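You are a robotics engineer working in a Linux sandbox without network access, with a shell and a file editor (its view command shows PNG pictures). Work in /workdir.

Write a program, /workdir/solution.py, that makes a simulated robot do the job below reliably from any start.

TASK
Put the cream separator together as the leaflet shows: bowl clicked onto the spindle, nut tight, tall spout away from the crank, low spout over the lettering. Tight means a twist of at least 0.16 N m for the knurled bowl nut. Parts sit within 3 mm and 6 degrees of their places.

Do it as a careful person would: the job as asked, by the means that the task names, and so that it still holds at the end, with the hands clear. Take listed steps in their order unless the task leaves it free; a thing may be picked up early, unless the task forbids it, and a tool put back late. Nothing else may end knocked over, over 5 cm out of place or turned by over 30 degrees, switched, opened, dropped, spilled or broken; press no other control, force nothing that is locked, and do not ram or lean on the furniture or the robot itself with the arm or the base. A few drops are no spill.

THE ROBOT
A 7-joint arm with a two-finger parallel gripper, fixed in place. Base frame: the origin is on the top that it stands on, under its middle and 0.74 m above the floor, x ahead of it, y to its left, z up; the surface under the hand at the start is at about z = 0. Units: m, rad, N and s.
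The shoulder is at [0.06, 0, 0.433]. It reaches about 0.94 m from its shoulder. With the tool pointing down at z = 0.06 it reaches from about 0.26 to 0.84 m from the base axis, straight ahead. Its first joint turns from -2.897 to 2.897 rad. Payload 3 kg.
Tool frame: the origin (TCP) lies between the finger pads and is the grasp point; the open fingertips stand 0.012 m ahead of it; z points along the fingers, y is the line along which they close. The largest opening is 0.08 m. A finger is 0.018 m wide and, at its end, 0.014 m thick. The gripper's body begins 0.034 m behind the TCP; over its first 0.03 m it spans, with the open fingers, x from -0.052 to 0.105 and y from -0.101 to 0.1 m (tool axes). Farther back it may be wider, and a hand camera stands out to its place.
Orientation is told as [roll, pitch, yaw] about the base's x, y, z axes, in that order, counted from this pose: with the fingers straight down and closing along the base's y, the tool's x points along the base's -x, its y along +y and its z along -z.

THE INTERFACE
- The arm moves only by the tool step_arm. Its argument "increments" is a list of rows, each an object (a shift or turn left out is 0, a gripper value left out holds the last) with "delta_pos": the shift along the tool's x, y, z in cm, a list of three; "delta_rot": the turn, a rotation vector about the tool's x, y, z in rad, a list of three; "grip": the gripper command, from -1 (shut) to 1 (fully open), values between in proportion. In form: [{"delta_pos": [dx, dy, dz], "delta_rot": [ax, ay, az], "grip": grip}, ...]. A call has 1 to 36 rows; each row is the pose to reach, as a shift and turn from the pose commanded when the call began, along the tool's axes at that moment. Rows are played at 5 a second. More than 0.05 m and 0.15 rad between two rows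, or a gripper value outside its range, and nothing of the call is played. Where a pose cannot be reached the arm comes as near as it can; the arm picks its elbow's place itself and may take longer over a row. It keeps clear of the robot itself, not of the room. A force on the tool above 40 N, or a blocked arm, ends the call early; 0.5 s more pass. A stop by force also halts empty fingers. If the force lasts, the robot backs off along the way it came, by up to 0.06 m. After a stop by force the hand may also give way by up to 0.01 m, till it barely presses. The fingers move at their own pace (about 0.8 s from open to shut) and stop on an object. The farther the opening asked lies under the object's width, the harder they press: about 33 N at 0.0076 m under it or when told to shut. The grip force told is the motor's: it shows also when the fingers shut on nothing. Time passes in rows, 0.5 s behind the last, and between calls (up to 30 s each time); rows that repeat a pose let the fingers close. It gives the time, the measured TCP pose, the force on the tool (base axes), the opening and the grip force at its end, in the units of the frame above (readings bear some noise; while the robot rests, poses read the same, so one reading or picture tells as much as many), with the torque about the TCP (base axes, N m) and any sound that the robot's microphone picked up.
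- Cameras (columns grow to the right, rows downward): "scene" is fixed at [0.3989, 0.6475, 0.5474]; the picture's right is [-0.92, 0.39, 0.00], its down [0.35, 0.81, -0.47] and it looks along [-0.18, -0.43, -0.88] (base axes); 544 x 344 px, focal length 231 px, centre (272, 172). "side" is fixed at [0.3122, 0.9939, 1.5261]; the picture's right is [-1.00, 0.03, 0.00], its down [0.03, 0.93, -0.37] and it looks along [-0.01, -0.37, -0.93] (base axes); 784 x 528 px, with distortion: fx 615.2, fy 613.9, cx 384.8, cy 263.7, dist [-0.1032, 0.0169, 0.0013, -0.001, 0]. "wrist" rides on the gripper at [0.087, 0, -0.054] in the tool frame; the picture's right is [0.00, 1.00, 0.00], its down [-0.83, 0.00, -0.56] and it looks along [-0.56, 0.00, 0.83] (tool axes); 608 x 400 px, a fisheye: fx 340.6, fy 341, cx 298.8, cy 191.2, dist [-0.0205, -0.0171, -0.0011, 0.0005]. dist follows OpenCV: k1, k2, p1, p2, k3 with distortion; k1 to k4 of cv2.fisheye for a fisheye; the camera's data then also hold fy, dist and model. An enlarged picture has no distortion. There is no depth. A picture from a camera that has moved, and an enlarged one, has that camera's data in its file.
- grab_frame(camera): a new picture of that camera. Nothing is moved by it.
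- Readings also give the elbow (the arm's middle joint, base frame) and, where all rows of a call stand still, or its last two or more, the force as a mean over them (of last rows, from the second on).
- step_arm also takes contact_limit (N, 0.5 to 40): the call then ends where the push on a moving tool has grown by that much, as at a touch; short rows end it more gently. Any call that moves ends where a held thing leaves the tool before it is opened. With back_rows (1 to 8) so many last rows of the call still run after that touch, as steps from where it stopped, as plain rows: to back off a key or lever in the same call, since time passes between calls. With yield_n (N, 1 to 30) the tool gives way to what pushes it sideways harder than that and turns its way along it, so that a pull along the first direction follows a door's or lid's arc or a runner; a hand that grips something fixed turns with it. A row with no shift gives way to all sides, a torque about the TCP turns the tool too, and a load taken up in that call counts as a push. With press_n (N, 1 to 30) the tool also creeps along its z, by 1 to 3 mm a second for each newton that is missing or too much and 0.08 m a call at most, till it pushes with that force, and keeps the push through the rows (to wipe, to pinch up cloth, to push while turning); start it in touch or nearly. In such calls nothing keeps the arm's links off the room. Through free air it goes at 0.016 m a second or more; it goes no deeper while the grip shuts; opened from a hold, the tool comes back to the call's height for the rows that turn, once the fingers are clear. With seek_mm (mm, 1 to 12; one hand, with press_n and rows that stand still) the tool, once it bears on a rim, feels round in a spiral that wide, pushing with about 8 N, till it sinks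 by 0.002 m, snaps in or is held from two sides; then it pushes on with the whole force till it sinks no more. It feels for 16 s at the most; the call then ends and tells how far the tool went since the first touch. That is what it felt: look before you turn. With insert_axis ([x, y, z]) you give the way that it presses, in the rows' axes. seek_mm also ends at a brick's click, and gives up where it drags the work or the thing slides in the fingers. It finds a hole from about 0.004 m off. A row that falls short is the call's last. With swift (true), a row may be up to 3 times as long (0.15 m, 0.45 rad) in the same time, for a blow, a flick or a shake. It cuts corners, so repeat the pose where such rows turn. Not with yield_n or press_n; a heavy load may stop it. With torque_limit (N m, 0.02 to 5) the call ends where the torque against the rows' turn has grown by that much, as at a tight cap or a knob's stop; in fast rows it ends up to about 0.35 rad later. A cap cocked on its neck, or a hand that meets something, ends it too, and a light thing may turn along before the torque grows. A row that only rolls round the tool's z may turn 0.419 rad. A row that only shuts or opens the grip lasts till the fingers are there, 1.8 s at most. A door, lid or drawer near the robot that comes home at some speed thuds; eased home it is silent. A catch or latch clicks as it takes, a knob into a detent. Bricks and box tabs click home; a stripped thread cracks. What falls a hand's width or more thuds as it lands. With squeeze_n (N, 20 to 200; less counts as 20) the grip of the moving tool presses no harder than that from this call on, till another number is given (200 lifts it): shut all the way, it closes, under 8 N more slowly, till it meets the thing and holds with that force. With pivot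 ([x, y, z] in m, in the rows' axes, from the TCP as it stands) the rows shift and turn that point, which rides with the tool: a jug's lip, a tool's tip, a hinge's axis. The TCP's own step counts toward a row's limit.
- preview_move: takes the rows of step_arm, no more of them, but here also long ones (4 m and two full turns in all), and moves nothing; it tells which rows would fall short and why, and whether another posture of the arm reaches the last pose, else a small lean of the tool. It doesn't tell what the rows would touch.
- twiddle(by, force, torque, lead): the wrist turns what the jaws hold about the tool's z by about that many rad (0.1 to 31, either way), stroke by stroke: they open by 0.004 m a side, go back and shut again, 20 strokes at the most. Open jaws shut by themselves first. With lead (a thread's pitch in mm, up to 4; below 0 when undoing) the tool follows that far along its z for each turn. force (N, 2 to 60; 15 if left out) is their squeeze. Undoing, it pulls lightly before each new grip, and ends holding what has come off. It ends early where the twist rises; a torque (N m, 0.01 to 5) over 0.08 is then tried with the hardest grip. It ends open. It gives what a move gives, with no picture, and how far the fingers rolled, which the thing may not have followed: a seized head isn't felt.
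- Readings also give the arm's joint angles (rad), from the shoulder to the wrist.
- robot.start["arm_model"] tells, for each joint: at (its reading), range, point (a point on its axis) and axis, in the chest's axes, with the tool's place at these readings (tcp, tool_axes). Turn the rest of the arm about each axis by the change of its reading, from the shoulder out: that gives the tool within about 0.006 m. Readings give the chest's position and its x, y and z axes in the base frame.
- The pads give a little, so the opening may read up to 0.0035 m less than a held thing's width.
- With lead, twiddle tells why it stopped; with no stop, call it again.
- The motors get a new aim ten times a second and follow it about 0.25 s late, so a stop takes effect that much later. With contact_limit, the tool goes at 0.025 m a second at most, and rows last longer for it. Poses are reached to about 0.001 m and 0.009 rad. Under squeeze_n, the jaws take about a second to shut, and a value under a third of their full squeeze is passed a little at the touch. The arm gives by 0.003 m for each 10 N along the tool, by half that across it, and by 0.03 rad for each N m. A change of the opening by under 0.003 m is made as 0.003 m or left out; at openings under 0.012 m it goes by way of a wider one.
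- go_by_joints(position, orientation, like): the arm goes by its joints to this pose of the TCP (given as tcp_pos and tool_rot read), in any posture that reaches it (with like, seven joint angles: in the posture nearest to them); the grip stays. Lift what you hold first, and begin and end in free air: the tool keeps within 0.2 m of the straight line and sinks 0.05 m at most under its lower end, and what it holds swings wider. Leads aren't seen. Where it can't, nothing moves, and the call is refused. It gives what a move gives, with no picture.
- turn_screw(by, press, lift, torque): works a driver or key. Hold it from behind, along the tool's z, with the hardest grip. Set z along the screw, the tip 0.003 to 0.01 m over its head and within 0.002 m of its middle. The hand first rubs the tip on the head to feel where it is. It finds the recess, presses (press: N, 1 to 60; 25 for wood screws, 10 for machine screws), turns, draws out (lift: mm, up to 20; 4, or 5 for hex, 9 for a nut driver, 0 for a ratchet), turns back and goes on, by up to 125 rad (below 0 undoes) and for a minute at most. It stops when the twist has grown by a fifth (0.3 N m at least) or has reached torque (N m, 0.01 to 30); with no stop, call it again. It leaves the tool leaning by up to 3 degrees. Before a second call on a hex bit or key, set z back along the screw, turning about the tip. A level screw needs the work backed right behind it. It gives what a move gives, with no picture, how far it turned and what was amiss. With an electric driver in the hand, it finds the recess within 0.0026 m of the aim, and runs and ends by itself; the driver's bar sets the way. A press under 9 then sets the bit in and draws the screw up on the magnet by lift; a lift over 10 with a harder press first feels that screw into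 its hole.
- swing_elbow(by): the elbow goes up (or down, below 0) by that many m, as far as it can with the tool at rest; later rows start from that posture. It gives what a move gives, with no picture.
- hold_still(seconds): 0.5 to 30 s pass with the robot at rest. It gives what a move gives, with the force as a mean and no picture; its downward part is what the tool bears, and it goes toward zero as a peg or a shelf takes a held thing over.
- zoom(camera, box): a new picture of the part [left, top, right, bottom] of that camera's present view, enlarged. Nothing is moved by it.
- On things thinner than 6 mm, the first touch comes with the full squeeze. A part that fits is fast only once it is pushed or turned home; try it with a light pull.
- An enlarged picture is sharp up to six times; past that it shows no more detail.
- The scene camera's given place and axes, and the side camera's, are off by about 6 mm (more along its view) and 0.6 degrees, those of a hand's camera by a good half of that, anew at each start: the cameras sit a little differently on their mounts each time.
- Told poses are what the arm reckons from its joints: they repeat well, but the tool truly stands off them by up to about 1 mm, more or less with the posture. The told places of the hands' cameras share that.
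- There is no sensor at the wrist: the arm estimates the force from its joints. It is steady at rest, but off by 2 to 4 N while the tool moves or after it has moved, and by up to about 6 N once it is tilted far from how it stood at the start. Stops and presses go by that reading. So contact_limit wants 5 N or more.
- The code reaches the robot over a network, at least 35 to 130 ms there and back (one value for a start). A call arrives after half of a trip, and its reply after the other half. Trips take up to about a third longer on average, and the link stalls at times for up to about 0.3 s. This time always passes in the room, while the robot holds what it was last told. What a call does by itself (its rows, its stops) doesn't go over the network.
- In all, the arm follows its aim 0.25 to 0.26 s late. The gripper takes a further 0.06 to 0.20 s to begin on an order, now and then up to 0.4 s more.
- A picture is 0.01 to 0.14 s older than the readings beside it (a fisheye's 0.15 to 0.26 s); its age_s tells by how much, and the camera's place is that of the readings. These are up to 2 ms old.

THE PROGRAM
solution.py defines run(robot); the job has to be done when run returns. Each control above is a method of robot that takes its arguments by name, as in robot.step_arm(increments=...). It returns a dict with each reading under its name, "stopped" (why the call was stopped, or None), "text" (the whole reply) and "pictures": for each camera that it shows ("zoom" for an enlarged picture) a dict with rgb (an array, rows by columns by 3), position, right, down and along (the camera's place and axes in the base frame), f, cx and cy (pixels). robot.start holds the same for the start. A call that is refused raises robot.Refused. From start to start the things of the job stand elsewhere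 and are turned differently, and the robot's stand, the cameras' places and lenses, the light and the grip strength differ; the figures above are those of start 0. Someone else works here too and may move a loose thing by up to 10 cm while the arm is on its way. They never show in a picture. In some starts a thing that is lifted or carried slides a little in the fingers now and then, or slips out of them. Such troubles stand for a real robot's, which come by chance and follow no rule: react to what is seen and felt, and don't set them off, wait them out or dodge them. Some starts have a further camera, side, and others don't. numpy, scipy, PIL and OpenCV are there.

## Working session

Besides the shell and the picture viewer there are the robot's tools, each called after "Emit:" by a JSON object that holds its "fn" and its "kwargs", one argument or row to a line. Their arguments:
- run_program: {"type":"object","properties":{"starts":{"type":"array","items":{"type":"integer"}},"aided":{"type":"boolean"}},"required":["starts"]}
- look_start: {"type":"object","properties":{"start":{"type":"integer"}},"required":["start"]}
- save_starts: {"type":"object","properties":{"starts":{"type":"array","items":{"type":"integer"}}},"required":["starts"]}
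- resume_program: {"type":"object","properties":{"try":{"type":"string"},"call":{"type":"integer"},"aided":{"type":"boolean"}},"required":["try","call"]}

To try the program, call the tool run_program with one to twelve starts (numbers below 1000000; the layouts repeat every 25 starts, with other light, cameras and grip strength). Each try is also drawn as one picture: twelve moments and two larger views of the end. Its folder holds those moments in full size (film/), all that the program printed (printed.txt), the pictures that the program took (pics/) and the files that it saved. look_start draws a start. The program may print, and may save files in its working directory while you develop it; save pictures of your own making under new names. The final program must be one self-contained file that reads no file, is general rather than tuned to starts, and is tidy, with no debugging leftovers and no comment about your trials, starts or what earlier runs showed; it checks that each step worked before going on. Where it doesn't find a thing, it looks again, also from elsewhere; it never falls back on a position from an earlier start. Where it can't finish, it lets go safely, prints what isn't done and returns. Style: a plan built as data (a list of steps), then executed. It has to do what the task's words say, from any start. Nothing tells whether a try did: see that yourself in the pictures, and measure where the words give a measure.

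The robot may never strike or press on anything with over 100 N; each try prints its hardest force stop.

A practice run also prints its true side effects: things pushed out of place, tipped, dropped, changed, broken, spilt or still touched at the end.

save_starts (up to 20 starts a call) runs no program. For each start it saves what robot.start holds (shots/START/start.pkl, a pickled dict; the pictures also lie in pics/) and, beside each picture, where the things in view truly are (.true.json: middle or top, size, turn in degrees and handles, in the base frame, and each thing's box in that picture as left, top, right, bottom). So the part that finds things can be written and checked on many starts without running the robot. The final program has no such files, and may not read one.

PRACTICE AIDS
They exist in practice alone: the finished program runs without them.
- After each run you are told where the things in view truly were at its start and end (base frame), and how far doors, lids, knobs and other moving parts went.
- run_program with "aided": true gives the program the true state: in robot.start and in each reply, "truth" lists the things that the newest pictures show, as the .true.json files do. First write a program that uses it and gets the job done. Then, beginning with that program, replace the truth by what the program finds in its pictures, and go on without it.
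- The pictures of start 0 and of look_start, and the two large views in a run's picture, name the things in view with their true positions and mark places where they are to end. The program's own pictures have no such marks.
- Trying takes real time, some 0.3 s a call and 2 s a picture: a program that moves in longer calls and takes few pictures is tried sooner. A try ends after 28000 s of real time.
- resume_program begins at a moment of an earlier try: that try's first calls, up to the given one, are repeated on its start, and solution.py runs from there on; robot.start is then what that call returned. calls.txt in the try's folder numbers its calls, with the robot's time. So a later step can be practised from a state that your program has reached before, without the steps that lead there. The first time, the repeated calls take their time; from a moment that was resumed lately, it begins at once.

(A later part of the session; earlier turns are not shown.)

```bash
cd /workdir && wc -l src/*.py && cat src/i_grasp.py
```

```text
  117 src/a_geom.py
  285 src/b_shapes.py
  117 src/c_cam.py
  155 src/d_find.py
   62 src/e_kin.py
  108 src/f_arm.py
  172 src/g_scene.py
   71 src/h_plan.py
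  339 src/i_grasp.py
  515 src/j_job.py
 1941 total


# ---------------------------------------------------------------- choosing how to hold

COLUMN = np.r_[0, 0.008, 0.018, np.arange(0.03, 0.36, 0.03)]
STEEPEST = math.radians(62)


def squared_up(thing):
    """A round thing's pose spun so that its x axis lies the way it leans."""
    if not thing.shape.round:
        return thing
    axis = thing.pose.axis
    return thing.at(Pose(thing.pose.p, turn(UP * bearing(axis)) @ turn([0, thing.pose.tilt, 0])))


@dataclass
class Hold:
    """The tool's pose in a part's axes, the gaps to go in with, to close on and to
    leave with, and a cost for being less than ideal."""
    shape: Shape
    grip: Grip
    pose: Pose
    opening: float
    width: float
    release: float
    cost: float


@lru_cache
def holds(shape):
    found, spins = [], [upright([0, 0, 0], yaw) for yaw in circle(24)]
    for rank, grip in enumerate(GRIPS[shape]):
        leans = [math.radians(lean) for lean in np.arange(-grip.lean, grip.lean + 1, 15) if abs(lean) >= grip.least]
        sides = (1, -1) if grip.out or grip.flare else (0,)
        for lean, height, depth, side in itertools.product(leans, grip.heights, grip.depths, sides):
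            R = turn([-side * math.radians(grip.flare), 0, 0]) @ turn([0, lean, 0]) @ TOOL_DOWN
            pose = Pose(([0, side * grip.out, height] - depth * R[:, 2]) * MM, R)
            if shape.round and room(Thing(hand((grip.width + 4) * MM), pose), [Thing(shape, Pose())]) < MM / 2:
                continue
            for tight, play in enumerate(grip.plays):
                gaps = np.minimum(grip.width + 2 * np.array([play, 0, grip.slack]), 80) * MM
                cost = 3 * angle_between(R[:, 2], -UP) + 2 * (rank + tight) + 0.3 * (grip.depths.index(depth) + grip.heights.index(height))
                found += [Hold(shape, grip, spin @ pose, *gaps, cost) for spin in spins]
    return found


def downward(pose, hold, steepest=STEEPEST):
    """Whether the fingers point down well enough when they so hold a part at that pose."""
    return -pose.R[2] @ hold.pose.axis > math.cos(steepest)


def hover(part, hold):
    """The tool's pose straight above that hold, with the fingers clear of the part."""
    tool = part.pose @ hold.pose
    return tool.shifted(UP * (part.cloud[:, 2].max() + 0.045 - tool.p[2]))


def between(first, last, step):
    return np.linspace(first, last, 2 + int(abs(last - first).max() / step))


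def waypoints(postures, step=0.3):
    """Few postures along the given ones, the first left out and none farther than a step from the one before."""
    fine = [joints for first, last in zip(postures, postures[1:]) for joints in between(first, last, 0.1)[1:]]
    kept = [postures[0]]
    for joints, following in zip(fine, fine[1:] + [np.inf]):
        if abs(following - kept[-1]).max() > step:
            kept.append(joints)
    return kept[1:]


def crowding(clearance):
    return (max(0, 0.014 - clearance) / 0.004) ** 2 if clearance > 1.5 * MM else np.inf


def cheapest(options, cost_of, good):
    """The least (cost, result) among the options, each a (least possible cost, ...) tuple."""
    best = np.inf, None
    for least, *option in sorted(options, key=lambda option: option[0]):
        if least >= best[0]:
            break
        cost, result = cost_of(*option, best[0] - least)
        if least + cost < best[0]:
            best = least + cost, result
        if best[0] < least + good:
            break
    return best


@dataclass
class Berth:
    """The poses in which a part may be set down, how far above them it may be let go,
    and the steepest that the fingers may then stand."""
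    poses: list
    slide: float = 0.0
    steepest: float = STEEPEST


class Planner:
    """Finds tool poses that the arm can reach and that keep the hand clear."""

    def __init__(self, kinematics, scene):
        self.kinematics, self.scene = kinematics, scene
        self.tried = []                      # tool poses that have been tried in the present step
        self.hemmed_in = []                  # a part from which others are being cleared away

    def awkwardness(self, tool):
        """A quick guess at how much the wrist is strained."""
        outward = heading(self.kinematics.azimuth(tool.p))
        level = swing(tool.axis, -UP) @ tool.R @ TOOL_DOWN
        roll = abs(wrap(bearing(level[:, 0]) - bearing(outward) - math.pi / 4))
        return 0.1 * roll + 3 * max(0, roll - 2.2) + 1.5 * angle_between(tool.axis, -UP) ** 2

    def forearm_room(self, joints, *without):
        return room(self.kinematics.forearm(joints), self.scene.things(self.scene.pedestal, *without), ample=0.05)

    def strain(self, tool, part):
        """The cost of the arm's posture, there and a little above."""
        postures = [self.kinematics.solve(tool)]
        while postures[-1] is not None and len(postures) < 3:
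            postures.append(self.kinematics.solve(tool.shifted(UP * 0.05 * len(postures)), postures[-1]))
        if postures[-1] is None:
            return np.inf
        joints, clearance = postures[0], self.forearm_room(postures[0], part)
        if clearance < 0.02:
            return np.inf
        margin = np.minimum(joints - self.kinematics.low, self.kinematics.high - joints)[[4, 5, 6]].min()
        return 8 * max(0, 0.4 - margin) + 2 * abs(joints[2]) + 10 * max(map(self.kinematics.cramp, postures)) + 100 * (0.05 - clearance)

    def load_room(self, joints, load):
        """How far the load, given in tool axes, is from everything at that posture."""
        pose = self.kinematics.forward(joints)[0]
        return min(min(self.scene.height(swept.sketch), room(swept, self.scene.things()))
                   for swept in (thing.at(pose @ thing.pose) for thing in load))

    def is_clear(self, first, last, load, by_joints):
        """Whether arm and load keep clear of everything between two postures."""
        scene = self.scene
        for k, joints in enumerate(between(first, last, 0.1)):
            arm = (self.forearm_room(joints, scene.mast if k < 2 else None) if by_joints
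                   else room(Thing(WRIST, self.kinematics.forward(joints)[0]), scene.things(scene.pedestal)))
            if arm < 0.018 or self.load_room(joints, load) < 0.018:
                return False
        return True

    def step_up(self, pose, joints, load, free):
        """The tool's pose and the posture a little higher: straight up or, if `free` and that
        has no room or makes the arm writhe, leaning outward and to the side with most room."""
        def reached(pose):
            higher = self.kinematics.solve(pose, joints)
            if higher is not None and abs(higher[2]) < max(0.35, abs(joints[2]) + 0.05) and self.forearm_room(higher) > 0.01 and (
                    abs(higher - joints).max() < 0.3 or self.is_clear(joints, higher, load, True)):
                return pose, higher

        if pose.p[2] > 0.66:
            return None
        straight, outward = reached(pose.shifted(UP * 0.025)), self.kinematics.azimuth(pose.p)
        if not free or straight and self.load_room(straight[1], load) > MM:
            return straight
        for rise, aside in ((0.025, 0.012), (0.008, 0.025)):
            leaning = [pose.turned(heading(outward + math.pi / 2) * lean, pose.p).shifted(UP * rise) for lean in (0, 0.07, 0.14)]
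            options = filter(None, (reached(at.shifted(aside * heading(outward + angle))) for at in leaning for angle in circle(6)))
            clearance, best = max(((self.load_room(option[1], load), option) for option in options),
                                  key=lambda pair: pair[0], default=(0, None))
            if clearance > 0.004 or straight:
                return best if clearance > 0.004 else straight
        return None

    def route(self, start, joints, goal, load, by_joints):
        """The postures up from the start and from the goal, as far as the lowest clear way between them."""
        last = self.kinematics.solve(goal)
        if last is None or self.forearm_room(last) < 0.01:
            return None
        columns, tops = ([joints], [last]), {0: start, 1: goal}
        while not self.is_clear(columns[0][-1], columns[1][-1], load, by_joints):
            for side in sorted(tops, key=lambda side: tops[side].p[2]):
                if higher := self.step_up(tops.pop(side), columns[side][-1], load, by_joints):
                    tops[side] = higher[0]
                    columns[side].append(higher[1])
                    break
            else:
                return None
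        return columns

    def may_descend(self, top, joints, bottom):
        """Whether the forearm, from this posture at the top, stays clear on the way to the bottom."""
        for share in np.linspace(0, 1, 5):
            joints = self.kinematics.solve(bottom.shifted((top.p - bottom.p) * (1 - share)), joints)
            if joints is None or self.forearm_room(joints) < 0.014:
                return False
        return True

    def in_sight(self, part, hold):
        """Whether the hand's camera sees the part while the hand hovers to take it so."""
        points, eye = thinned(part.cloud, 20), hover(part, hold)(EYE)
        hidden = [other.hides(points, eye) for other in self.scene.things(part) if norm(other.middle - eye) < other.shape.radius + 0.15]
        return np.any(hidden, 0).mean() < 0.4

    def pick_cost(self, part, hold, limit=np.inf):
        tool = part.pose @ hold.pose
        gripper = Thing(hand(hold.opening), tool)
        if self.scene.height(gripper.sketch) < MM or room(gripper, [part], COLUMN[:7]) < MM:
            return np.inf
        cost = crowding(room(gripper, self.scene.things(part), COLUMN)) + 5 * sum(apart(tool, old) < 0.04 for old in self.tried)
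        return cost + self.strain(tool, part) + 3 * (not self.in_sight(part, hold)) if cost < limit else np.inf

    def place(self, part, hold, berth, least=-MM):
        """The cost of the best way to set a part so held in the berth, and the part's pose at release."""
        others, needed = self.scene.things(part), (hold.release - hold.width) / 2

        def cost_of(pose, limit):
            rise = 0.0
            while True:
                gripper = Thing(hand(hold.release), (pose @ hold.pose).shifted(UP * rise))
                clearance = min(room(gripper, others, COLUMN[:8]), self.scene.height(gripper.sketch) + MM)
                if clearance > needed or rise >= berth.slide:
                    break
                rise = min(berth.slide, rise + needed - clearance + MM)
            if clearance < least:
                return np.inf, None
            cost = crowding(clearance + 0.004) + 20 * rise
            return cost + (self.strain(gripper.pose, part) if cost < limit else 0), pose.shifted(UP * rise)

        return cheapest([(self.awkwardness(pose @ hold.pose), pose) for pose in berth.poses
                         if downward(pose, hold, berth.steepest)], cost_of, 0.3 + 20 * berth.slide)

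    def grasp(self, part, berth):
        """The best hold for taking the part to the berth, or None."""
        def cost_of(hold, limit):
            cost = self.pick_cost(part, hold, limit)
            return cost + (self.place(part, hold, berth, MM)[0] if cost < limit else 0), hold

        options = [(hold.cost + self.awkwardness(part.pose @ hold.pose), hold) for hold in holds(part.shape)
                   if downward(part.pose, hold) and any(downward(pose, hold, berth.steepest) for pose in berth.poses[:1])]
        return cheapest(options, cost_of, 1.0 + 20 * berth.slide)[1]

    def way_out(self, part, gripper):
        """The sideways shift, if any is needed, after which the part comes up from under its neighbours."""
        others, rises = self.scene.things(part), np.arange(0.004, 0.2, 0.006)
        enough = min(2 * MM, room(part, others) - MM)

        def cost_of(shift, limit):
            stations = [UP * 0.002 + shift * k for k in (0.33, 0.67, 1)]
            clearance = min(room(part.shifted(shift), others, rises), room(gripper.shifted(shift), others, COLUMN),
                            *(room(thing.shifted(by), others) + MM for by in stations for thing in (part, gripper)))
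            return max(0, 0.005 - clearance), shift

        if room(part, others, rises) > enough:
            return np.zeros(3)
        shifts = [length * heading(angle) for length in (0, 0.01, 0.02, 0.03, 0.045) for angle in circle(12 if length else 1)]
        return cheapest([(0.02 * norm(shift), shift) for shift in shifts], cost_of, 1e-6)[1]

    def free_spots(self, part):
        """A few places with room round them, each wholly on the mat or wholly off it."""
        scene = self.scene
        spots = scene.spots(scene.mat.pose([0, 0.06, 0]), 0.36, 0.18, 0.02)
        spots = spots[abs(scene.mat.pose.inverse(spots)[:, 1] - MAT.bounds[1][1]) > part.shape.radius]
        brink = np.maximum(0, -0.04 - scene.mat.pose.inverse(spots)[:, 1])
        others = np.concatenate([thinned(thing.cloud, 400) for thing in scene.things(part)])
        free = np.array([norm((others - spot)[:, :2]).min() for spot in spots])
        worth = np.minimum(free, 0.13) - 0.3 * (abs(norm(spots) - 0.5) + brink) - 0.05 * norm(spots - part.middle) + spots[:, 2]
        for other in self.hemmed_in:
            worth -= np.maximum(0, 0.25 - norm(spots - other.middle))
        best = []
        for spot in spots[np.argsort(-worth)]:
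            if len(best) < 4 and all(norm(spot - other) > 0.06 for other in best):
                best.append(spot)
        return best

    def berths(self, part, seat=None):
        """Where to take the part, best first: to its seat, to stand free, or to lie where it is easier to take."""
        def clear(tilt, spot):
            poses = [resting(part.shape, tilt, yaw).shifted(spot) for yaw in self.kinematics.azimuth(spot) + circle(12)]
            return [pose for pose in poses if room(part.at(pose), self.scene.things(part), COLUMN[:7]) > 0.01]

        if seat:
            yield seat
        spots, onward = self.free_spots(part), seat
        for tilt in () if part.shape is STOPPER else (0, 0.6) if part.shape in SQUAT else (0,):
            onward = Berth([pose for spot in spots[:2] for pose in clear(tilt, spot)], 0.008)
            yield onward
        if part.pose.tilt > 1 or part.shape is STOPPER:
            for spot in spots:
                poses = clear(max(part.shape.rests[:2]), spot)[::2]
                yield Berth([pose for pose in poses if not onward or self.grasp(part.at(pose), onward)], 0.008)

    def within_reach(self, part, limit=np.inf):
        return any(self.pick_cost(part, hold) < limit for hold in holds(part.shape) if downward(part.pose, hold))

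    def any_grasp(self, part, seat):
        if self.within_reach(part):
            return next(filter(None, (self.grasp(part, berth) for berth in self.berths(part, seat))), None)

    def in_the_way(self, part, seat):
        """The neighbours of a part that can't be taken, those first whose going would free it."""
        def rank(other):
            self.scene.loose.remove(other)
            freed = self.any_grasp(part, seat)
            self.scene.loose.append(other)
            return not freed, other.distance(part.cloud).min()

        return sorted([other for other in self.scene.loose if other.shape in GRIPS and other.shape is not part.shape
                       and other.distance(part.cloud).min() < 0.12], key=rank)

    def pusher(self, part, push):
        """The tool's pose from which the shut fingers can make that push, or None."""
        scene, way, others = self.scene, unit(push), self.scene.things(part)
        for lift, lean, yaw in itertools.product((0.002, 0.012), (0, -0.2, 0.2), circle(4)):
            R = turn(way * lean) @ turn(UP * (bearing(way) + yaw)) @ TOOL_DOWN
            tips = Thing(Shape(*hand(0).solids[:2]), Pose(R=R)).sketch
            level = part.cloud[:, 2].min() + lift
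            met = part.cloud[part.cloud[:, 2] > level + 0.003]
            if not len(met):
                break
            behind = met[met @ way < (met @ way).min() + 0.003].mean(0) - way * ((tips @ way).max() + 0.008)
            start = Thing(hand(0), Pose([*behind[:2], level - tips[:, 2].min()], R))
            track = [start.shifted((push + 0.008 * way) * share) for share in np.linspace(0, 1, 5)]
            if (all(scene.height(at.sketch) > MM and room(at, others, COLUMN) > 3 * MM for at in track)
                    and all(self.strain(at.pose, part) < 4 for at in track[::4])):
                return start.pose
        return None

    def shove(self, part):
        """The tool's first and last pose for a push after which the part could be taken, or None."""
        others = self.scene.things(part)
        enough = min(0, room(part, others)) - 4 * MM

        def cost_of(push, limit):
            stations = [part.shifted(push * share) for share in np.linspace(0.1, 1, 10)]
            start = all(room(at, others) > enough and self.scene.height(at.sketch) > -4 * MM
                        for at in stations) and self.pusher(part, push)
            self.scene.loose.remove(part)
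            freed = start and self.within_reach(stations[-1], 5)
            self.scene.loose.append(part)
            return (0, (start, start.shifted(push + 0.008 * unit(push)))) if freed else (np.inf, None)

        pushes = [length * heading(bearing(part.pose.axis) + angle) for length in (0.03, 0.05, 0.075, 0.1, 0.13) for angle in circle(36)]
        return cheapest([(norm(push) + 0.05 * abs(np.cross(unit(push), part.pose.axis)[2]), push) for push in pushes], cost_of, 1)[1]
```

```bash
cd /workdir && cat src/j_job.py
```

```text
# ---------------------------------------------------------------- doing it

class Job:
    def __init__(self, robot):
        self.arm = Arm(robot)
        self.kinematics = self.arm.kinematics
        self.scene = self.planner = None
        self.held = self.origin = None       # the hold on the part between the pads, and where that was taken
        self.astray = None                   # a part that has left the hand and has not been seen since
        self.surveys = self.attempts = 0     # attempts at the seat with the present hold

    @property
    def carried(self):
        return Thing(self.held.shape, self.arm.pose @ self.held.pose.inverse)

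    @property
    def load(self):
        """The hand and what it holds, in tool axes."""
        return [Thing(hand(round(self.arm.gap, 2)), Pose())] + ([self.carried.at(self.held.pose.inverse)] if self.held else [])

    @property
    def remaining(self):
        return PLAN[len(self.scene.stack) - 1:] if self.scene else PLAN

    # ----- getting about

    def check_hold(self):
        if self.held and not self.arm.gripping:
            self.astray, self.held = self.carried, None
            raise Trouble("it slipped out of the fingers")

    def glide(self, *goals, **options):
        """Moves the tool; says why it was stopped, if it was."""
        stopped = self.arm.glide(*goals, **options)
        self.check_hold()
        return stopped

    def reach(self, *goals, **options):
        """Moves the tool through free air; says whether it got to the last goal."""
        for _ in range(3):
            stopped = self.glide(*goals, **options)
            if stopped not in (None, SHORT):
                self.glide(self.arm.aim.shifted(UP * 0.03), contact_limit=10)
                raise Trouble(f"the arm was stopped: {stopped}")
            goals, miss = goals[-1:], apart(goals[-1], self.arm.pose)
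            if miss < 0.003 or miss > 0.03:
                break
        return miss < 0.005

    def rise(self, by, **options):
        self.reach(self.arm.here.shifted(UP * by), **options)

    def cross(self, goal, by_joints):
        """Goes up and across to above the goal; says whether it got there."""
        arm, kinematics = self.arm, self.kinematics
        up, down = self.planner.route(arm.aim, arm.joints, goal, self.load, by_joints) or (None, None)
        if not up or not by_joints and any(map(kinematics.cramp, up + down)):
            return False
        if not by_joints:
            return self.reach(*(kinematics.forward(joints)[0] for joints in between(up[-1], down[-1], 0.1)))
        for joints in waypoints(up) + waypoints([up[-1], down[-1]], 0.6) + waypoints(down[:0:-1] or down):
            try:
                stopped = arm.swing_to(joints)
            except arm.robot.Refused:
                stopped = arm.glide(kinematics.forward(joints)[0])
            self.check_hold()
            if stopped not in (None, SHORT):
                raise Trouble(f"the arm was stopped: {stopped}")
        return norm((arm.pose.p - goal.p)[:2]) < 0.016

    def gets_to(self, goal, onward=0.0):
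        """Goes up, across and down again, in a posture in which the arm can go `onward` farther down."""
        arm, bottom = self.arm, goal.shifted(-UP * onward)
        if not any(self.cross(goal, by_joints) and self.planner.may_descend(arm.pose, arm.joints, bottom)
                   for by_joints in (False, True)):
            return False
        slow = np.arange(min(arm.aim.p[2] - goal.p[2], 0.09), 0.004, -0.013)
        return apart(arm.aim, goal) < 0.002 or self.reach(*(goal.shifted(UP * height) for height in slow), goal)

    def move(self, goal, onward=0.0):
        if not self.gets_to(goal, onward):
            raise Trouble("there is no clear way for the arm")

    # ----- looking

    def over(self, point, height):
        """The tool pose for looking down on the table round the point."""
        slant = math.atan2(max(0.03, norm(point[:2]) - 0.52), height)
        return self.arm.aimed(point, height / math.cos(slant), self.kinematics.azimuth(point), 0.47 - slant, 0.47)

    def move_over(self, point, height):
        """Takes the camera over the point, or to one side of it where the arm can't get there."""
        pose, outward = self.over(point, height), heading(self.kinematics.azimuth(point))
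        if not any(self.gets_to(pose.turned(outward * lean, point)) for lean in (0, 0.3, -0.3, 0.55, -0.55)):
            raise Trouble("the arm finds no place to look from")

    def view_over(self, point, half, height):
        self.move_over(point, height)
        return self.arm.look(point, half)

    def find_housing(self):
        """Finds the housing, and from several sides of it the true seat of the camera."""
        arm, first = self.arm, self.kinematics.azimuth(self.arm.pose.p)
        arm.set_gap(0.08)
        for azimuth in first + np.array([0, -0.5, 0.5, -1, 1]):
            arm.travel(self.over(0.5 * heading(azimuth), 0.6))
            housing = housing_in(arm.look())
            if housing and housing.score > 0.55:
                break
        else:
            raise Trouble("the housing is not to be seen")
        views, pad_views = [], []
        for distance, yaw, tilt, off in ((0.34, -1.5, 0.55, 0.45), (0.35, -1.2, 0, 0.6), (0.31, 0, 0.3, 0.3), (0.48, 0.3, 0, 0.35),
                                         (0.35, 1.5, 0, 0.6), (0.33, 1.5, 0.55, 0.7), (0.32, 3.1, -0.1, 0.4)):
            pose = arm.aimed(housing.middle, distance, self.kinematics.azimuth(housing.middle) + yaw, tilt, off)
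            if arm.travel(pose):
                views.append(arm.look(housing.cloud, 0.015))
                if len(views) % 2:
                    pad_views.append(arm.look(arm.pose(PADS.sketch), 0.012))
        doubt = spread(0.006, 0.005, 0.015, 0.03)
        housing = max((housing.at(upright(housing.pose.p, housing.pose.yaw + yaw)) for yaw in circle(4)),
                      key=lambda turned: sum(fit(turned, [view], doubt).score for view in views[::2]))
        arm.correction, housing = calibrate(housing, views, pad_views)
        self.scene = Scene(housing)
        self.planner = Planner(self.kinematics, self.scene)

    def find_leaflet(self):
        """Finds where the leaflet stands behind the mat, so that the arm can keep off it."""
        frame, fits = self.scene.mat.pose, []
        spots = self.scene.spots(frame([0, 0.22, 0]), 0.66, 0.12, 0.006)
        for x, y in ((0.29, 0.26), (0.35, 0.1), (-0.29, 0.26), (-0.35, 0.1)):
            self.rise(max(0.0, 0.42 - self.arm.pose.p[2]))
            self.move_over(frame([x, y, 0.05]), 0.54)
            view, near = self.arm.look(), spots[abs(frame.inverse(spots)[:, 0] - x) < 0.35] * [1, 1, 0]
            guesses = distinct(scan(LEAFLET, 0, frame.yaw + np.arange(-0.5, 0.5, 0.04), view, near, 0.004), 5)
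            fits += [fit(guess, [view], spread(0.006, 0.001, 0.005, 0.04)) for guess in guesses]
            if any(thing.score > 0.4 for thing in fits):
                break
        self.scene.fixtures += distinct(fits, 1)

    def take_stock(self, views, spots):
        """Brings the list of loose things up to date; a spout is seen from above, where nothing hides its tube."""
        scene = self.scene
        for thing in scene.take_stock([step.shape for step in self.remaining] + [HOLDER], views, spots):
            if thing.shape in SPOUTS:
                view, others = [self.view_over(thing.middle, 0.13, 0.33)], scene.things(thing)
                scene.update(thing, best_spin(fit(thing, view, spread(0.003, 0.003, 0.05), others), view, others))

    def survey(self):
        """Looks along the whole table for the loose parts, each time from other places."""
        frame, count = self.scene.mat.pose, 5 + self.surveys % 3
        across, height = (0.02, -0.06, 0.1)[self.surveys % 3], (0.52, 0.46, 0.42)[self.surveys % 3]
        self.surveys += 1
        self.arm.set_gap(0.08)
        views = [self.view_over(frame([x, across, 0]), 0.52 * height, height) for x in np.linspace(0.44, -0.44, count)]
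        self.take_stock(views, self.scene.spots(frame([0, 0.04, 0]), 0.62, 0.28))

    def look_round(self, point):
        """Looks for what has moved near the point."""
        self.rise(0.03)
        self.arm.set_gap(0.08)
        self.take_stock([self.view_over(point * [1, 1, 0], 0.2, 0.46)], self.scene.spots(point, 0.16, 0.16))

    def inspect(self, thing):
        """The thing as seen from where the hand is now; None where too little of it is in view."""
        others, view = self.scene.things(thing), self.arm.look(thing.sketch, 0.02)
        if len(view.outline(thing, others)[0]) < 40:
            return None
        seen = fit(thing, [view], spread(0.004, 0.003, 0.06, 0.05), others)
        if seen.score < 0.6:
            seen = max(seen, fit(thing, [view], spread(0.01, 0.005, 0.15, 0.2), others), key=lambda t: t.score)
        seen.score -= max(0, colour_miss(seen, [view], others) - 0.25)
        if seen.pose.tilt > 1 and abs(self.scene.height(seen.cloud)) < 0.005:
            seen = self.scene.grounded(seen, view)
        return like_spun(seen, thing)

    def in_hand(self):
        """Measures how the part sits between the pads."""
        tool, part = self.arm.pose, self.carried
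        views = [self.arm.look(part.pose(part.shape.solids[0].surface(12 * MM)), 0.014)]
        slips = [np.r_[size * axis, 0, 0, 0] for size, axis in zip((0.002, 0.0005, 0.002), tool.R.T)]
        twists = [size * np.r_[np.cross(axis, part.middle - tool.p), axis] for size, axis in zip((0.02, 0.08, 0.03), tool.R.T)]
        doubt = np.array(slips + twists)
        seen = fit(part, views, doubt, self.scene.stack)
        if seen.score < 0.65:
            seen = max(seen, fit(part, views, 3 * doubt, self.scene.stack), key=lambda t: t.score)
        if part.shape in SPOUTS:
            seen = best_spin(seen, views + [self.arm.look(part.sketch)], self.scene.stack, 0.25)
        if seen.score > 0.35:
            self.held = replace(self.held, pose=like_spun(seen, part).pose.inverse @ tool)

    # ----- taking a part

    def look_closely(self, part, gripper):
        """Corrects the places of the part and of what stands close to it or to the gripper."""
        scene = self.scene
        near = [thing for thing in scene.loose if thing is not part
                and min(room(gripper, [thing], COLUMN[:5]), room(part, [thing]) + 0.008) < 0.015]
        for thing in near + [part]:
            seen = self.inspect(thing)
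            if seen and seen.score > 0.45:
                seen = scene.update(thing, seen)
            elif thing is part or seen and seen.score < 0.2 and not scene.doubted(thing):
                scene.loose.remove(thing)
                scene.mirages.append(thing)
                self.look_round(thing.middle)
                raise Trouble("things are not where they were")
        return seen

    def hover_at(self, part, hold):
        above = hover(part, hold)
        self.move(above, above.p[2] - (part.pose @ hold.pose).p[2])

    def approach(self, part, seat=None):
        """Hovers over the part, ready to take it; gives it with the hold, or None if the hand has no room."""
        scene, planner = self.scene, self.planner
        for second_look in (False, True, True):
            part = scene.update(part, squared_up(part))
            hold = planner.any_grasp(part, seat)
            if second_look and not hold:
                break
            gripper = Thing(hand(hold.opening), part.pose @ hold.pose) if hold else Thing(hand(0.08), Pose(part.middle, TOOL_DOWN))
            planner.tried.append(gripper.pose)
            self.arm.set_gap(hold.opening if hold else 0.08)
            in_sight = hold and planner.in_sight(part, hold)
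            if in_sight:
                self.hover_at(part, hold)
            else:
                self.move_over(part.middle, 0.3)
            part = self.look_closely(part, gripper)
            if hold and planner.pick_cost(part, hold) < np.inf:
                if not in_sight:
                    self.hover_at(part, hold)
                return part, hold
        return None

    def choose(self, step):
        """Hovers over a part for the step, or else over one that keeps the hand from it."""
        scene, seat = self.scene, self.berth(step)
        if not scene.loose_like(step.shape):
            self.survey()
        if not scene.loose_like(step.shape):
            self.astray = Thing(step.shape, self.seat(step))
            raise Trouble("it is not to be seen on the table")
        self.planner.hemmed_in = []
        for part in sorted(scene.loose_like(step.shape), key=lambda thing: -thing.score):
            if part in scene.loose and (found := self.approach(part, seat)):
                return found
        part = scene.loose_like(step.shape)[0]
        if not scene.on_stack(part):
            self.planner.hemmed_in = [part]
            for other in self.planner.in_the_way(part, seat):
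                if other in scene.loose and (found := self.approach(other)):
                    return found
            self.shove(scene.loose_like(step.shape)[0])
        raise Trouble("there was no room for the hand round it")

    def shove(self, part):
        """Pushes the part gently out of a corner, if there is a way."""
        start, end = self.planner.shove(part) or (None, None)
        if start:
            self.arm.set_gap(0)
            self.move(start.shifted(UP * 0.03), 0.03)
            if self.lower(start, 0.002, contact_limit=6):
                self.glide(end, contact_limit=8, pace=0.005)
                self.reach(self.arm.aim.shifted(0.004 * unit(start.p - end.p)))
            self.scene.loose.remove(part)
            self.look_round(part.middle + (end.p - start.p) / 2)

    def pick(self, step):
        arm, (part, hold) = self.arm, self.choose(step)
        tool = part.pose @ hold.pose
        self.reach(tool.shifted((arm.aim.p - tool.p) * UP), tool.shifted(UP * 0.022), pace=0.012)
        if not self.lower(tool, 0.002, hold.grip.feel * MM, contact_limit=6):
            self.look_round(part.middle)
            raise Trouble("the fingers met something on the way down")
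        shift = self.planner.way_out(part, Thing(hand(hold.width), tool))
        arm.close(hold.grip.force)
        if not (arm.gripping and -0.004 < arm.gap - hold.width < 0.003):
            arm.set_gap(hold.opening)
            self.look_round(part.middle)
            raise Trouble("the fingers did not close on it as they should")
        self.scene.loose.remove(part)
        self.held, self.origin, self.attempts = hold, part.pose.shifted(shift), 0
        if shift.any():
            self.reach(arm.aim.shifted(UP * 0.002), arm.aim.shifted(UP * 0.002 + shift), pace=0.005)
        self.rise(0.04, pace=0.011)
        self.in_hand()

    # ----- setting a part down

    def seat(self, step):
        housing, base = self.scene.stack[0].pose, next(thing.pose for thing in self.scene.stack if thing.shape is step.onto)
        mouth = base(UP * (housing.p[2] + step.entry * MM - base.p[2]))
        return upright([*mouth[:2], housing.p[2] + step.seat * MM], housing.yaw + math.radians(step.yaw or 0))

    def berth(self, step, yaws=None):
        yaws = [0] if step.yaw is not None else circle(12) if yaws is None else yaws
        return Berth([self.seat(step) @ upright([0, 0, 0], yaw) for yaw in yaws], step.slide * MM,
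                     0.1 if step.finish == "tighten" else STEEPEST + 0.1)

    def holding(self, pose):
        """The tool's pose that puts the held part at this one."""
        return pose @ self.held.pose

    def lower(self, goal, within, beyond=0.0, **feel):
        """Goes straight down to the goal's height, or to a touch `beyond` it; says whether the tool got within so much."""
        for _ in range(5):
            before = self.arm.pose.p[2]
            self.glide(self.arm.aim.shifted(UP * (goal.p[2] - beyond - self.arm.aim.p[2])), **feel)
            if self.arm.pose.p[2] < goal.p[2] + within:
                return True
            if self.arm.pose.p[2] > before - 0.001:
                break
        return False

    def let_go(self):
        self.arm.set_gap(self.held.release)
        self.astray, self.held = self.carried, None
        self.rise(0.055, pace=0.014)
        self.arm.set_gap(0.07)

    def park(self, seat=None):
        """Sets the held part down on a free place, such that it can be taken from there to the seat."""
        places = (self.planner.place(self.carried, self.held, berth)[1]
                  for berth in self.planner.berths(self.carried, seat) if berth is not seat)
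        goal = next(filter(None, places), self.origin)
        over = goal.shifted(UP * 0.025)
        self.move(self.holding(over), 0.025)
        self.in_hand()
        self.reach(self.holding(over), pace=0.012)
        self.lower(self.holding(goal), 0.002, 0.003, contact_limit=6, pace=0.003)
        self.let_go()
        part, self.astray = self.astray, None
        if abs(part.shape.rests - part.pose.tilt).min() < 0.3:
            self.scene.loose.append(part)
        else:
            self.look_round(part.middle)

    def set_down_here(self):
        self.lower(self.arm.aim.shifted(-UP * self.scene.height(self.carried.cloud)), 0.002, contact_limit=6)
        self.let_go()

    def line_up(self, step):
        """Holds the part over its seat; gives the pose at which to let go, or None if the hold does not allow it."""
        seat, yaws = self.seat(step), None
        for _ in range(5):
            goal = self.planner.place(self.carried, self.held, self.berth(step, yaws))[1]
            if goal is None:
                if yaws is None:
                    return None
                yaws = None
                continue
            yaws, height = [goal.yaw - seat.yaw], seat.p[2] + (step.entry - step.seat + 22) * MM - goal.p[2]
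            self.move(self.holding(goal.shifted(UP * height)), height)
            self.in_hand()
            if apart(self.carried.pose, goal.shifted(UP * height)) < 0.006:
                return goal
        raise Trouble("it will not stay still in the fingers")

    def ease_down(self, goal, beyond=0.0):
        """Lowers the part to the goal's height, giving way to what guides it; says whether it got there."""
        return self.lower(self.holding(goal), 0.0025, beyond, pace=0.003, yield_n=3, contact_limit=10)

    def thread_on(self, step, goal):
        """Lowers a part over a stem or down a hole, and feels for the way if it catches."""
        beyond = 0.003 if goal.p[2] < self.seat(step).p[2] + MM else 0
        goal = goal.shifted(UP * step.travel * MM)
        if self.ease_down(goal, beyond):
            return True
        self.in_hand()
        if self.carried.pose.p[2] < goal.p[2] + 0.0025:
            return True
        self.arm.do("step_arm", increments=[{}] * 4, press_n=8, seek_mm=3, insert_axis=(-UP @ self.arm.pose.R).tolist())
        return self.ease_down(goal, beyond)

    def nest(self, goal):
        """Lowers a wide part into the rim under it, a little to this side or that if it catches, and centres it over the housing."""
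        over, feel = goal.shifted(UP * 0.011), {"pace": 0.003, "contact_limit": 10}
        centred = goal.shifted((self.scene.mat.pose.p - goal.p) * [1, 1, 0])
        for aside in [0] + [0.0014 * heading(2.4 * k) for k in range(7)]:
            if not self.lower(self.holding(over), 0.002, **feel):
                break
            self.in_hand()
            self.glide(self.holding(over.shifted(aside)), **feel)
            self.lower(self.holding(goal), 0.0025, **feel)
            self.in_hand()
            if self.carried.pose.tilt < 0.03 and self.carried.pose.p[2] < goal.p[2] + 0.0025:
                self.glide(self.holding(centred.shifted(UP * MM)), **feel)
                return self.lower(self.holding(centred), 0.0025, MM, contact_limit=6)
        return False

    def insert(self, step, goal):
        """Lowers the lined-up part to the goal, or else lifts it off again."""
        above = goal.shifted(UP * (self.seat(step).p[2] + (step.entry - step.seat + 6) * MM - goal.p[2]))
        self.reach(self.holding(above), pace=0.012)
        if not (self.nest(goal) if step.nests else self.thread_on(step, goal)):
            self.glide(self.arm.here.shifted(UP * (above.p[2] - self.carried.pose.p[2])), pace=0.006, yield_n=3)
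            raise Trouble("it does not go down")

    def click(self, step):
        """Presses the part down, each time harder, till it is heard to snap in."""
        for force in (14, 22, 30, 37):
            if not self.arm.heard_click:
                self.glide(self.arm.aim.shifted(-UP * 0.02), contact_limit=force, pace=0.003)
        if not self.arm.heard_click:
            self.rise(0.04, pace=0.005)
            raise Trouble("it does not click home")

    def tighten(self, step):
        """Runs the nut down till the twist rises with it on its seat; else takes it off again."""
        for _ in range(4):
            stopped = self.arm.do("twiddle", by=25, force=20, torque=TORQUE, lead=PITCH)
            if stopped:
                break
        if "twist" in (stopped or "") and self.carried.pose.p[2] < self.seat(step).p[2] + 0.003:
            return
        for _ in range(4):
            if self.arm.do("twiddle", by=-25, force=30, torque=2 * TORQUE, lead=-PITCH):
                break
        self.let_go()
        raise Trouble("it does not run down tight")

    def place(self, step):
        """Takes the held part to its seat; or sets it down again, if it is another or the hold won't do."""
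        if self.held.shape is not step.shape:
            return self.park()
        self.attempts += 1
        goal = self.line_up(step) if self.attempts < 3 else None
        if goal is None:
            return self.park(self.berth(step))
        self.arm.heard_click = False
        self.insert(step, goal)
        if step.finish:
            getattr(self, step.finish)(step)
        self.let_go()
        self.account_for(step, fastened=bool(step.finish))

    def account_for(self, step, fastened=False):
        """Finds out where the part went that left the hand: onto its seat, or elsewhere."""
        scene, part, seat = self.scene, self.astray, self.seat(step)
        if part.shape is not step.shape or norm((part.middle - seat.p)[:2]) > 0.1:
            self.astray = None
            return self.look_round(part.middle)
        seated = part.at(upright(seat.p, part.pose.yaw if step.yaw is None else seat.yaw))
        azimuth, rim, views = self.kinematics.azimuth(seat.p), part.shape.bounds[1][1], []
        for pose in (self.over(seated.middle, 0.3) if part.shape in SPOUTS else None,
                     *(self.arm.aimed(seated.middle, 0.25, azimuth + yaw) for yaw in (0.0, 1.2))):
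            if pose:
                self.gets_to(pose)
            views.append(self.arm.look(np.vstack([seated.sketch, part.sketch]), 0.06 if part.shape in SPOUTS else 0.02))
            seen = max((fit(guess, views, spread(0.0015, 0.004, 0.03, 0.05), scene.stack) for guess in (seated, part)),
                       key=lambda thing: thing.score)
            if part.shape in SPOUTS:
                seen = best_spin(seen, views, scene.stack)
            off = seated.pose.inverse @ seen.pose
            good = (seen.score > 0.5 and norm(off.p[:2]) < 0.0028 and -0.005 < off.p[2] < 0.0022
                    and off.tilt < min(0.08, 0.0018 / rim) and (step.yaw is None or abs(off.yaw) < 0.07))
            if good:
                break
        self.astray = None
        if fastened or good and not step.finish:
            return scene.stack.append(seen if good else seated)
        if seen.score > 0.5 and off.p[2] > -0.005:
            if not step.finish and norm(off.p) < 0.005 and off.tilt < 0.1 and not self.planner.within_reach(seen):
                print(f"{step.name}: it may sit up to {norm(off.p) / MM:.0f} mm off, where the fingers cannot get at it")
                return scene.stack.append(seen)
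            scene.loose.append(seen)
            raise Trouble("it does not sit right")
        self.look_round(part.middle)
        raise Trouble("it is not on its seat")

    def fit_part(self, step):
        """Works at the step till the part is seen on its seat."""
        self.planner.tried.clear()
        for _ in range(18):
            try:
                if self.astray:
                    self.account_for(step)
                elif self.held:
                    self.place(step)
                else:
                    self.pick(step)
            except (Trouble, self.arm.robot.Refused) as trouble:
                print(f"{step.name}: {trouble}")
            if step not in self.remaining:
                return
        raise Trouble(f"the {step.name} would not go on")

    def withdraw(self):
        """Sets down what is in the hand, and takes the hand clear."""
        for set_down in (self.park, self.park, self.set_down_here):
            try:
                if self.held:
                    set_down()
                return self.rise(max(0.0, 0.5 - self.arm.pose.p[2]))
            except (Trouble, self.arm.robot.Refused) as trouble:
                print(f"On withdrawing: {trouble}")


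def run(robot):
    job = Job(robot)
    try:
        job.find_housing()
        job.find_leaflet()
        job.survey()
        for step in PLAN:
            job.fit_part(step)
    except Exception as trouble:
        print(f"Stopped: {trouble}. Not done: {', '.join(step.name for step in job.remaining)}.")
    else:
        print("The separator is together.")
    job.withdraw()
```

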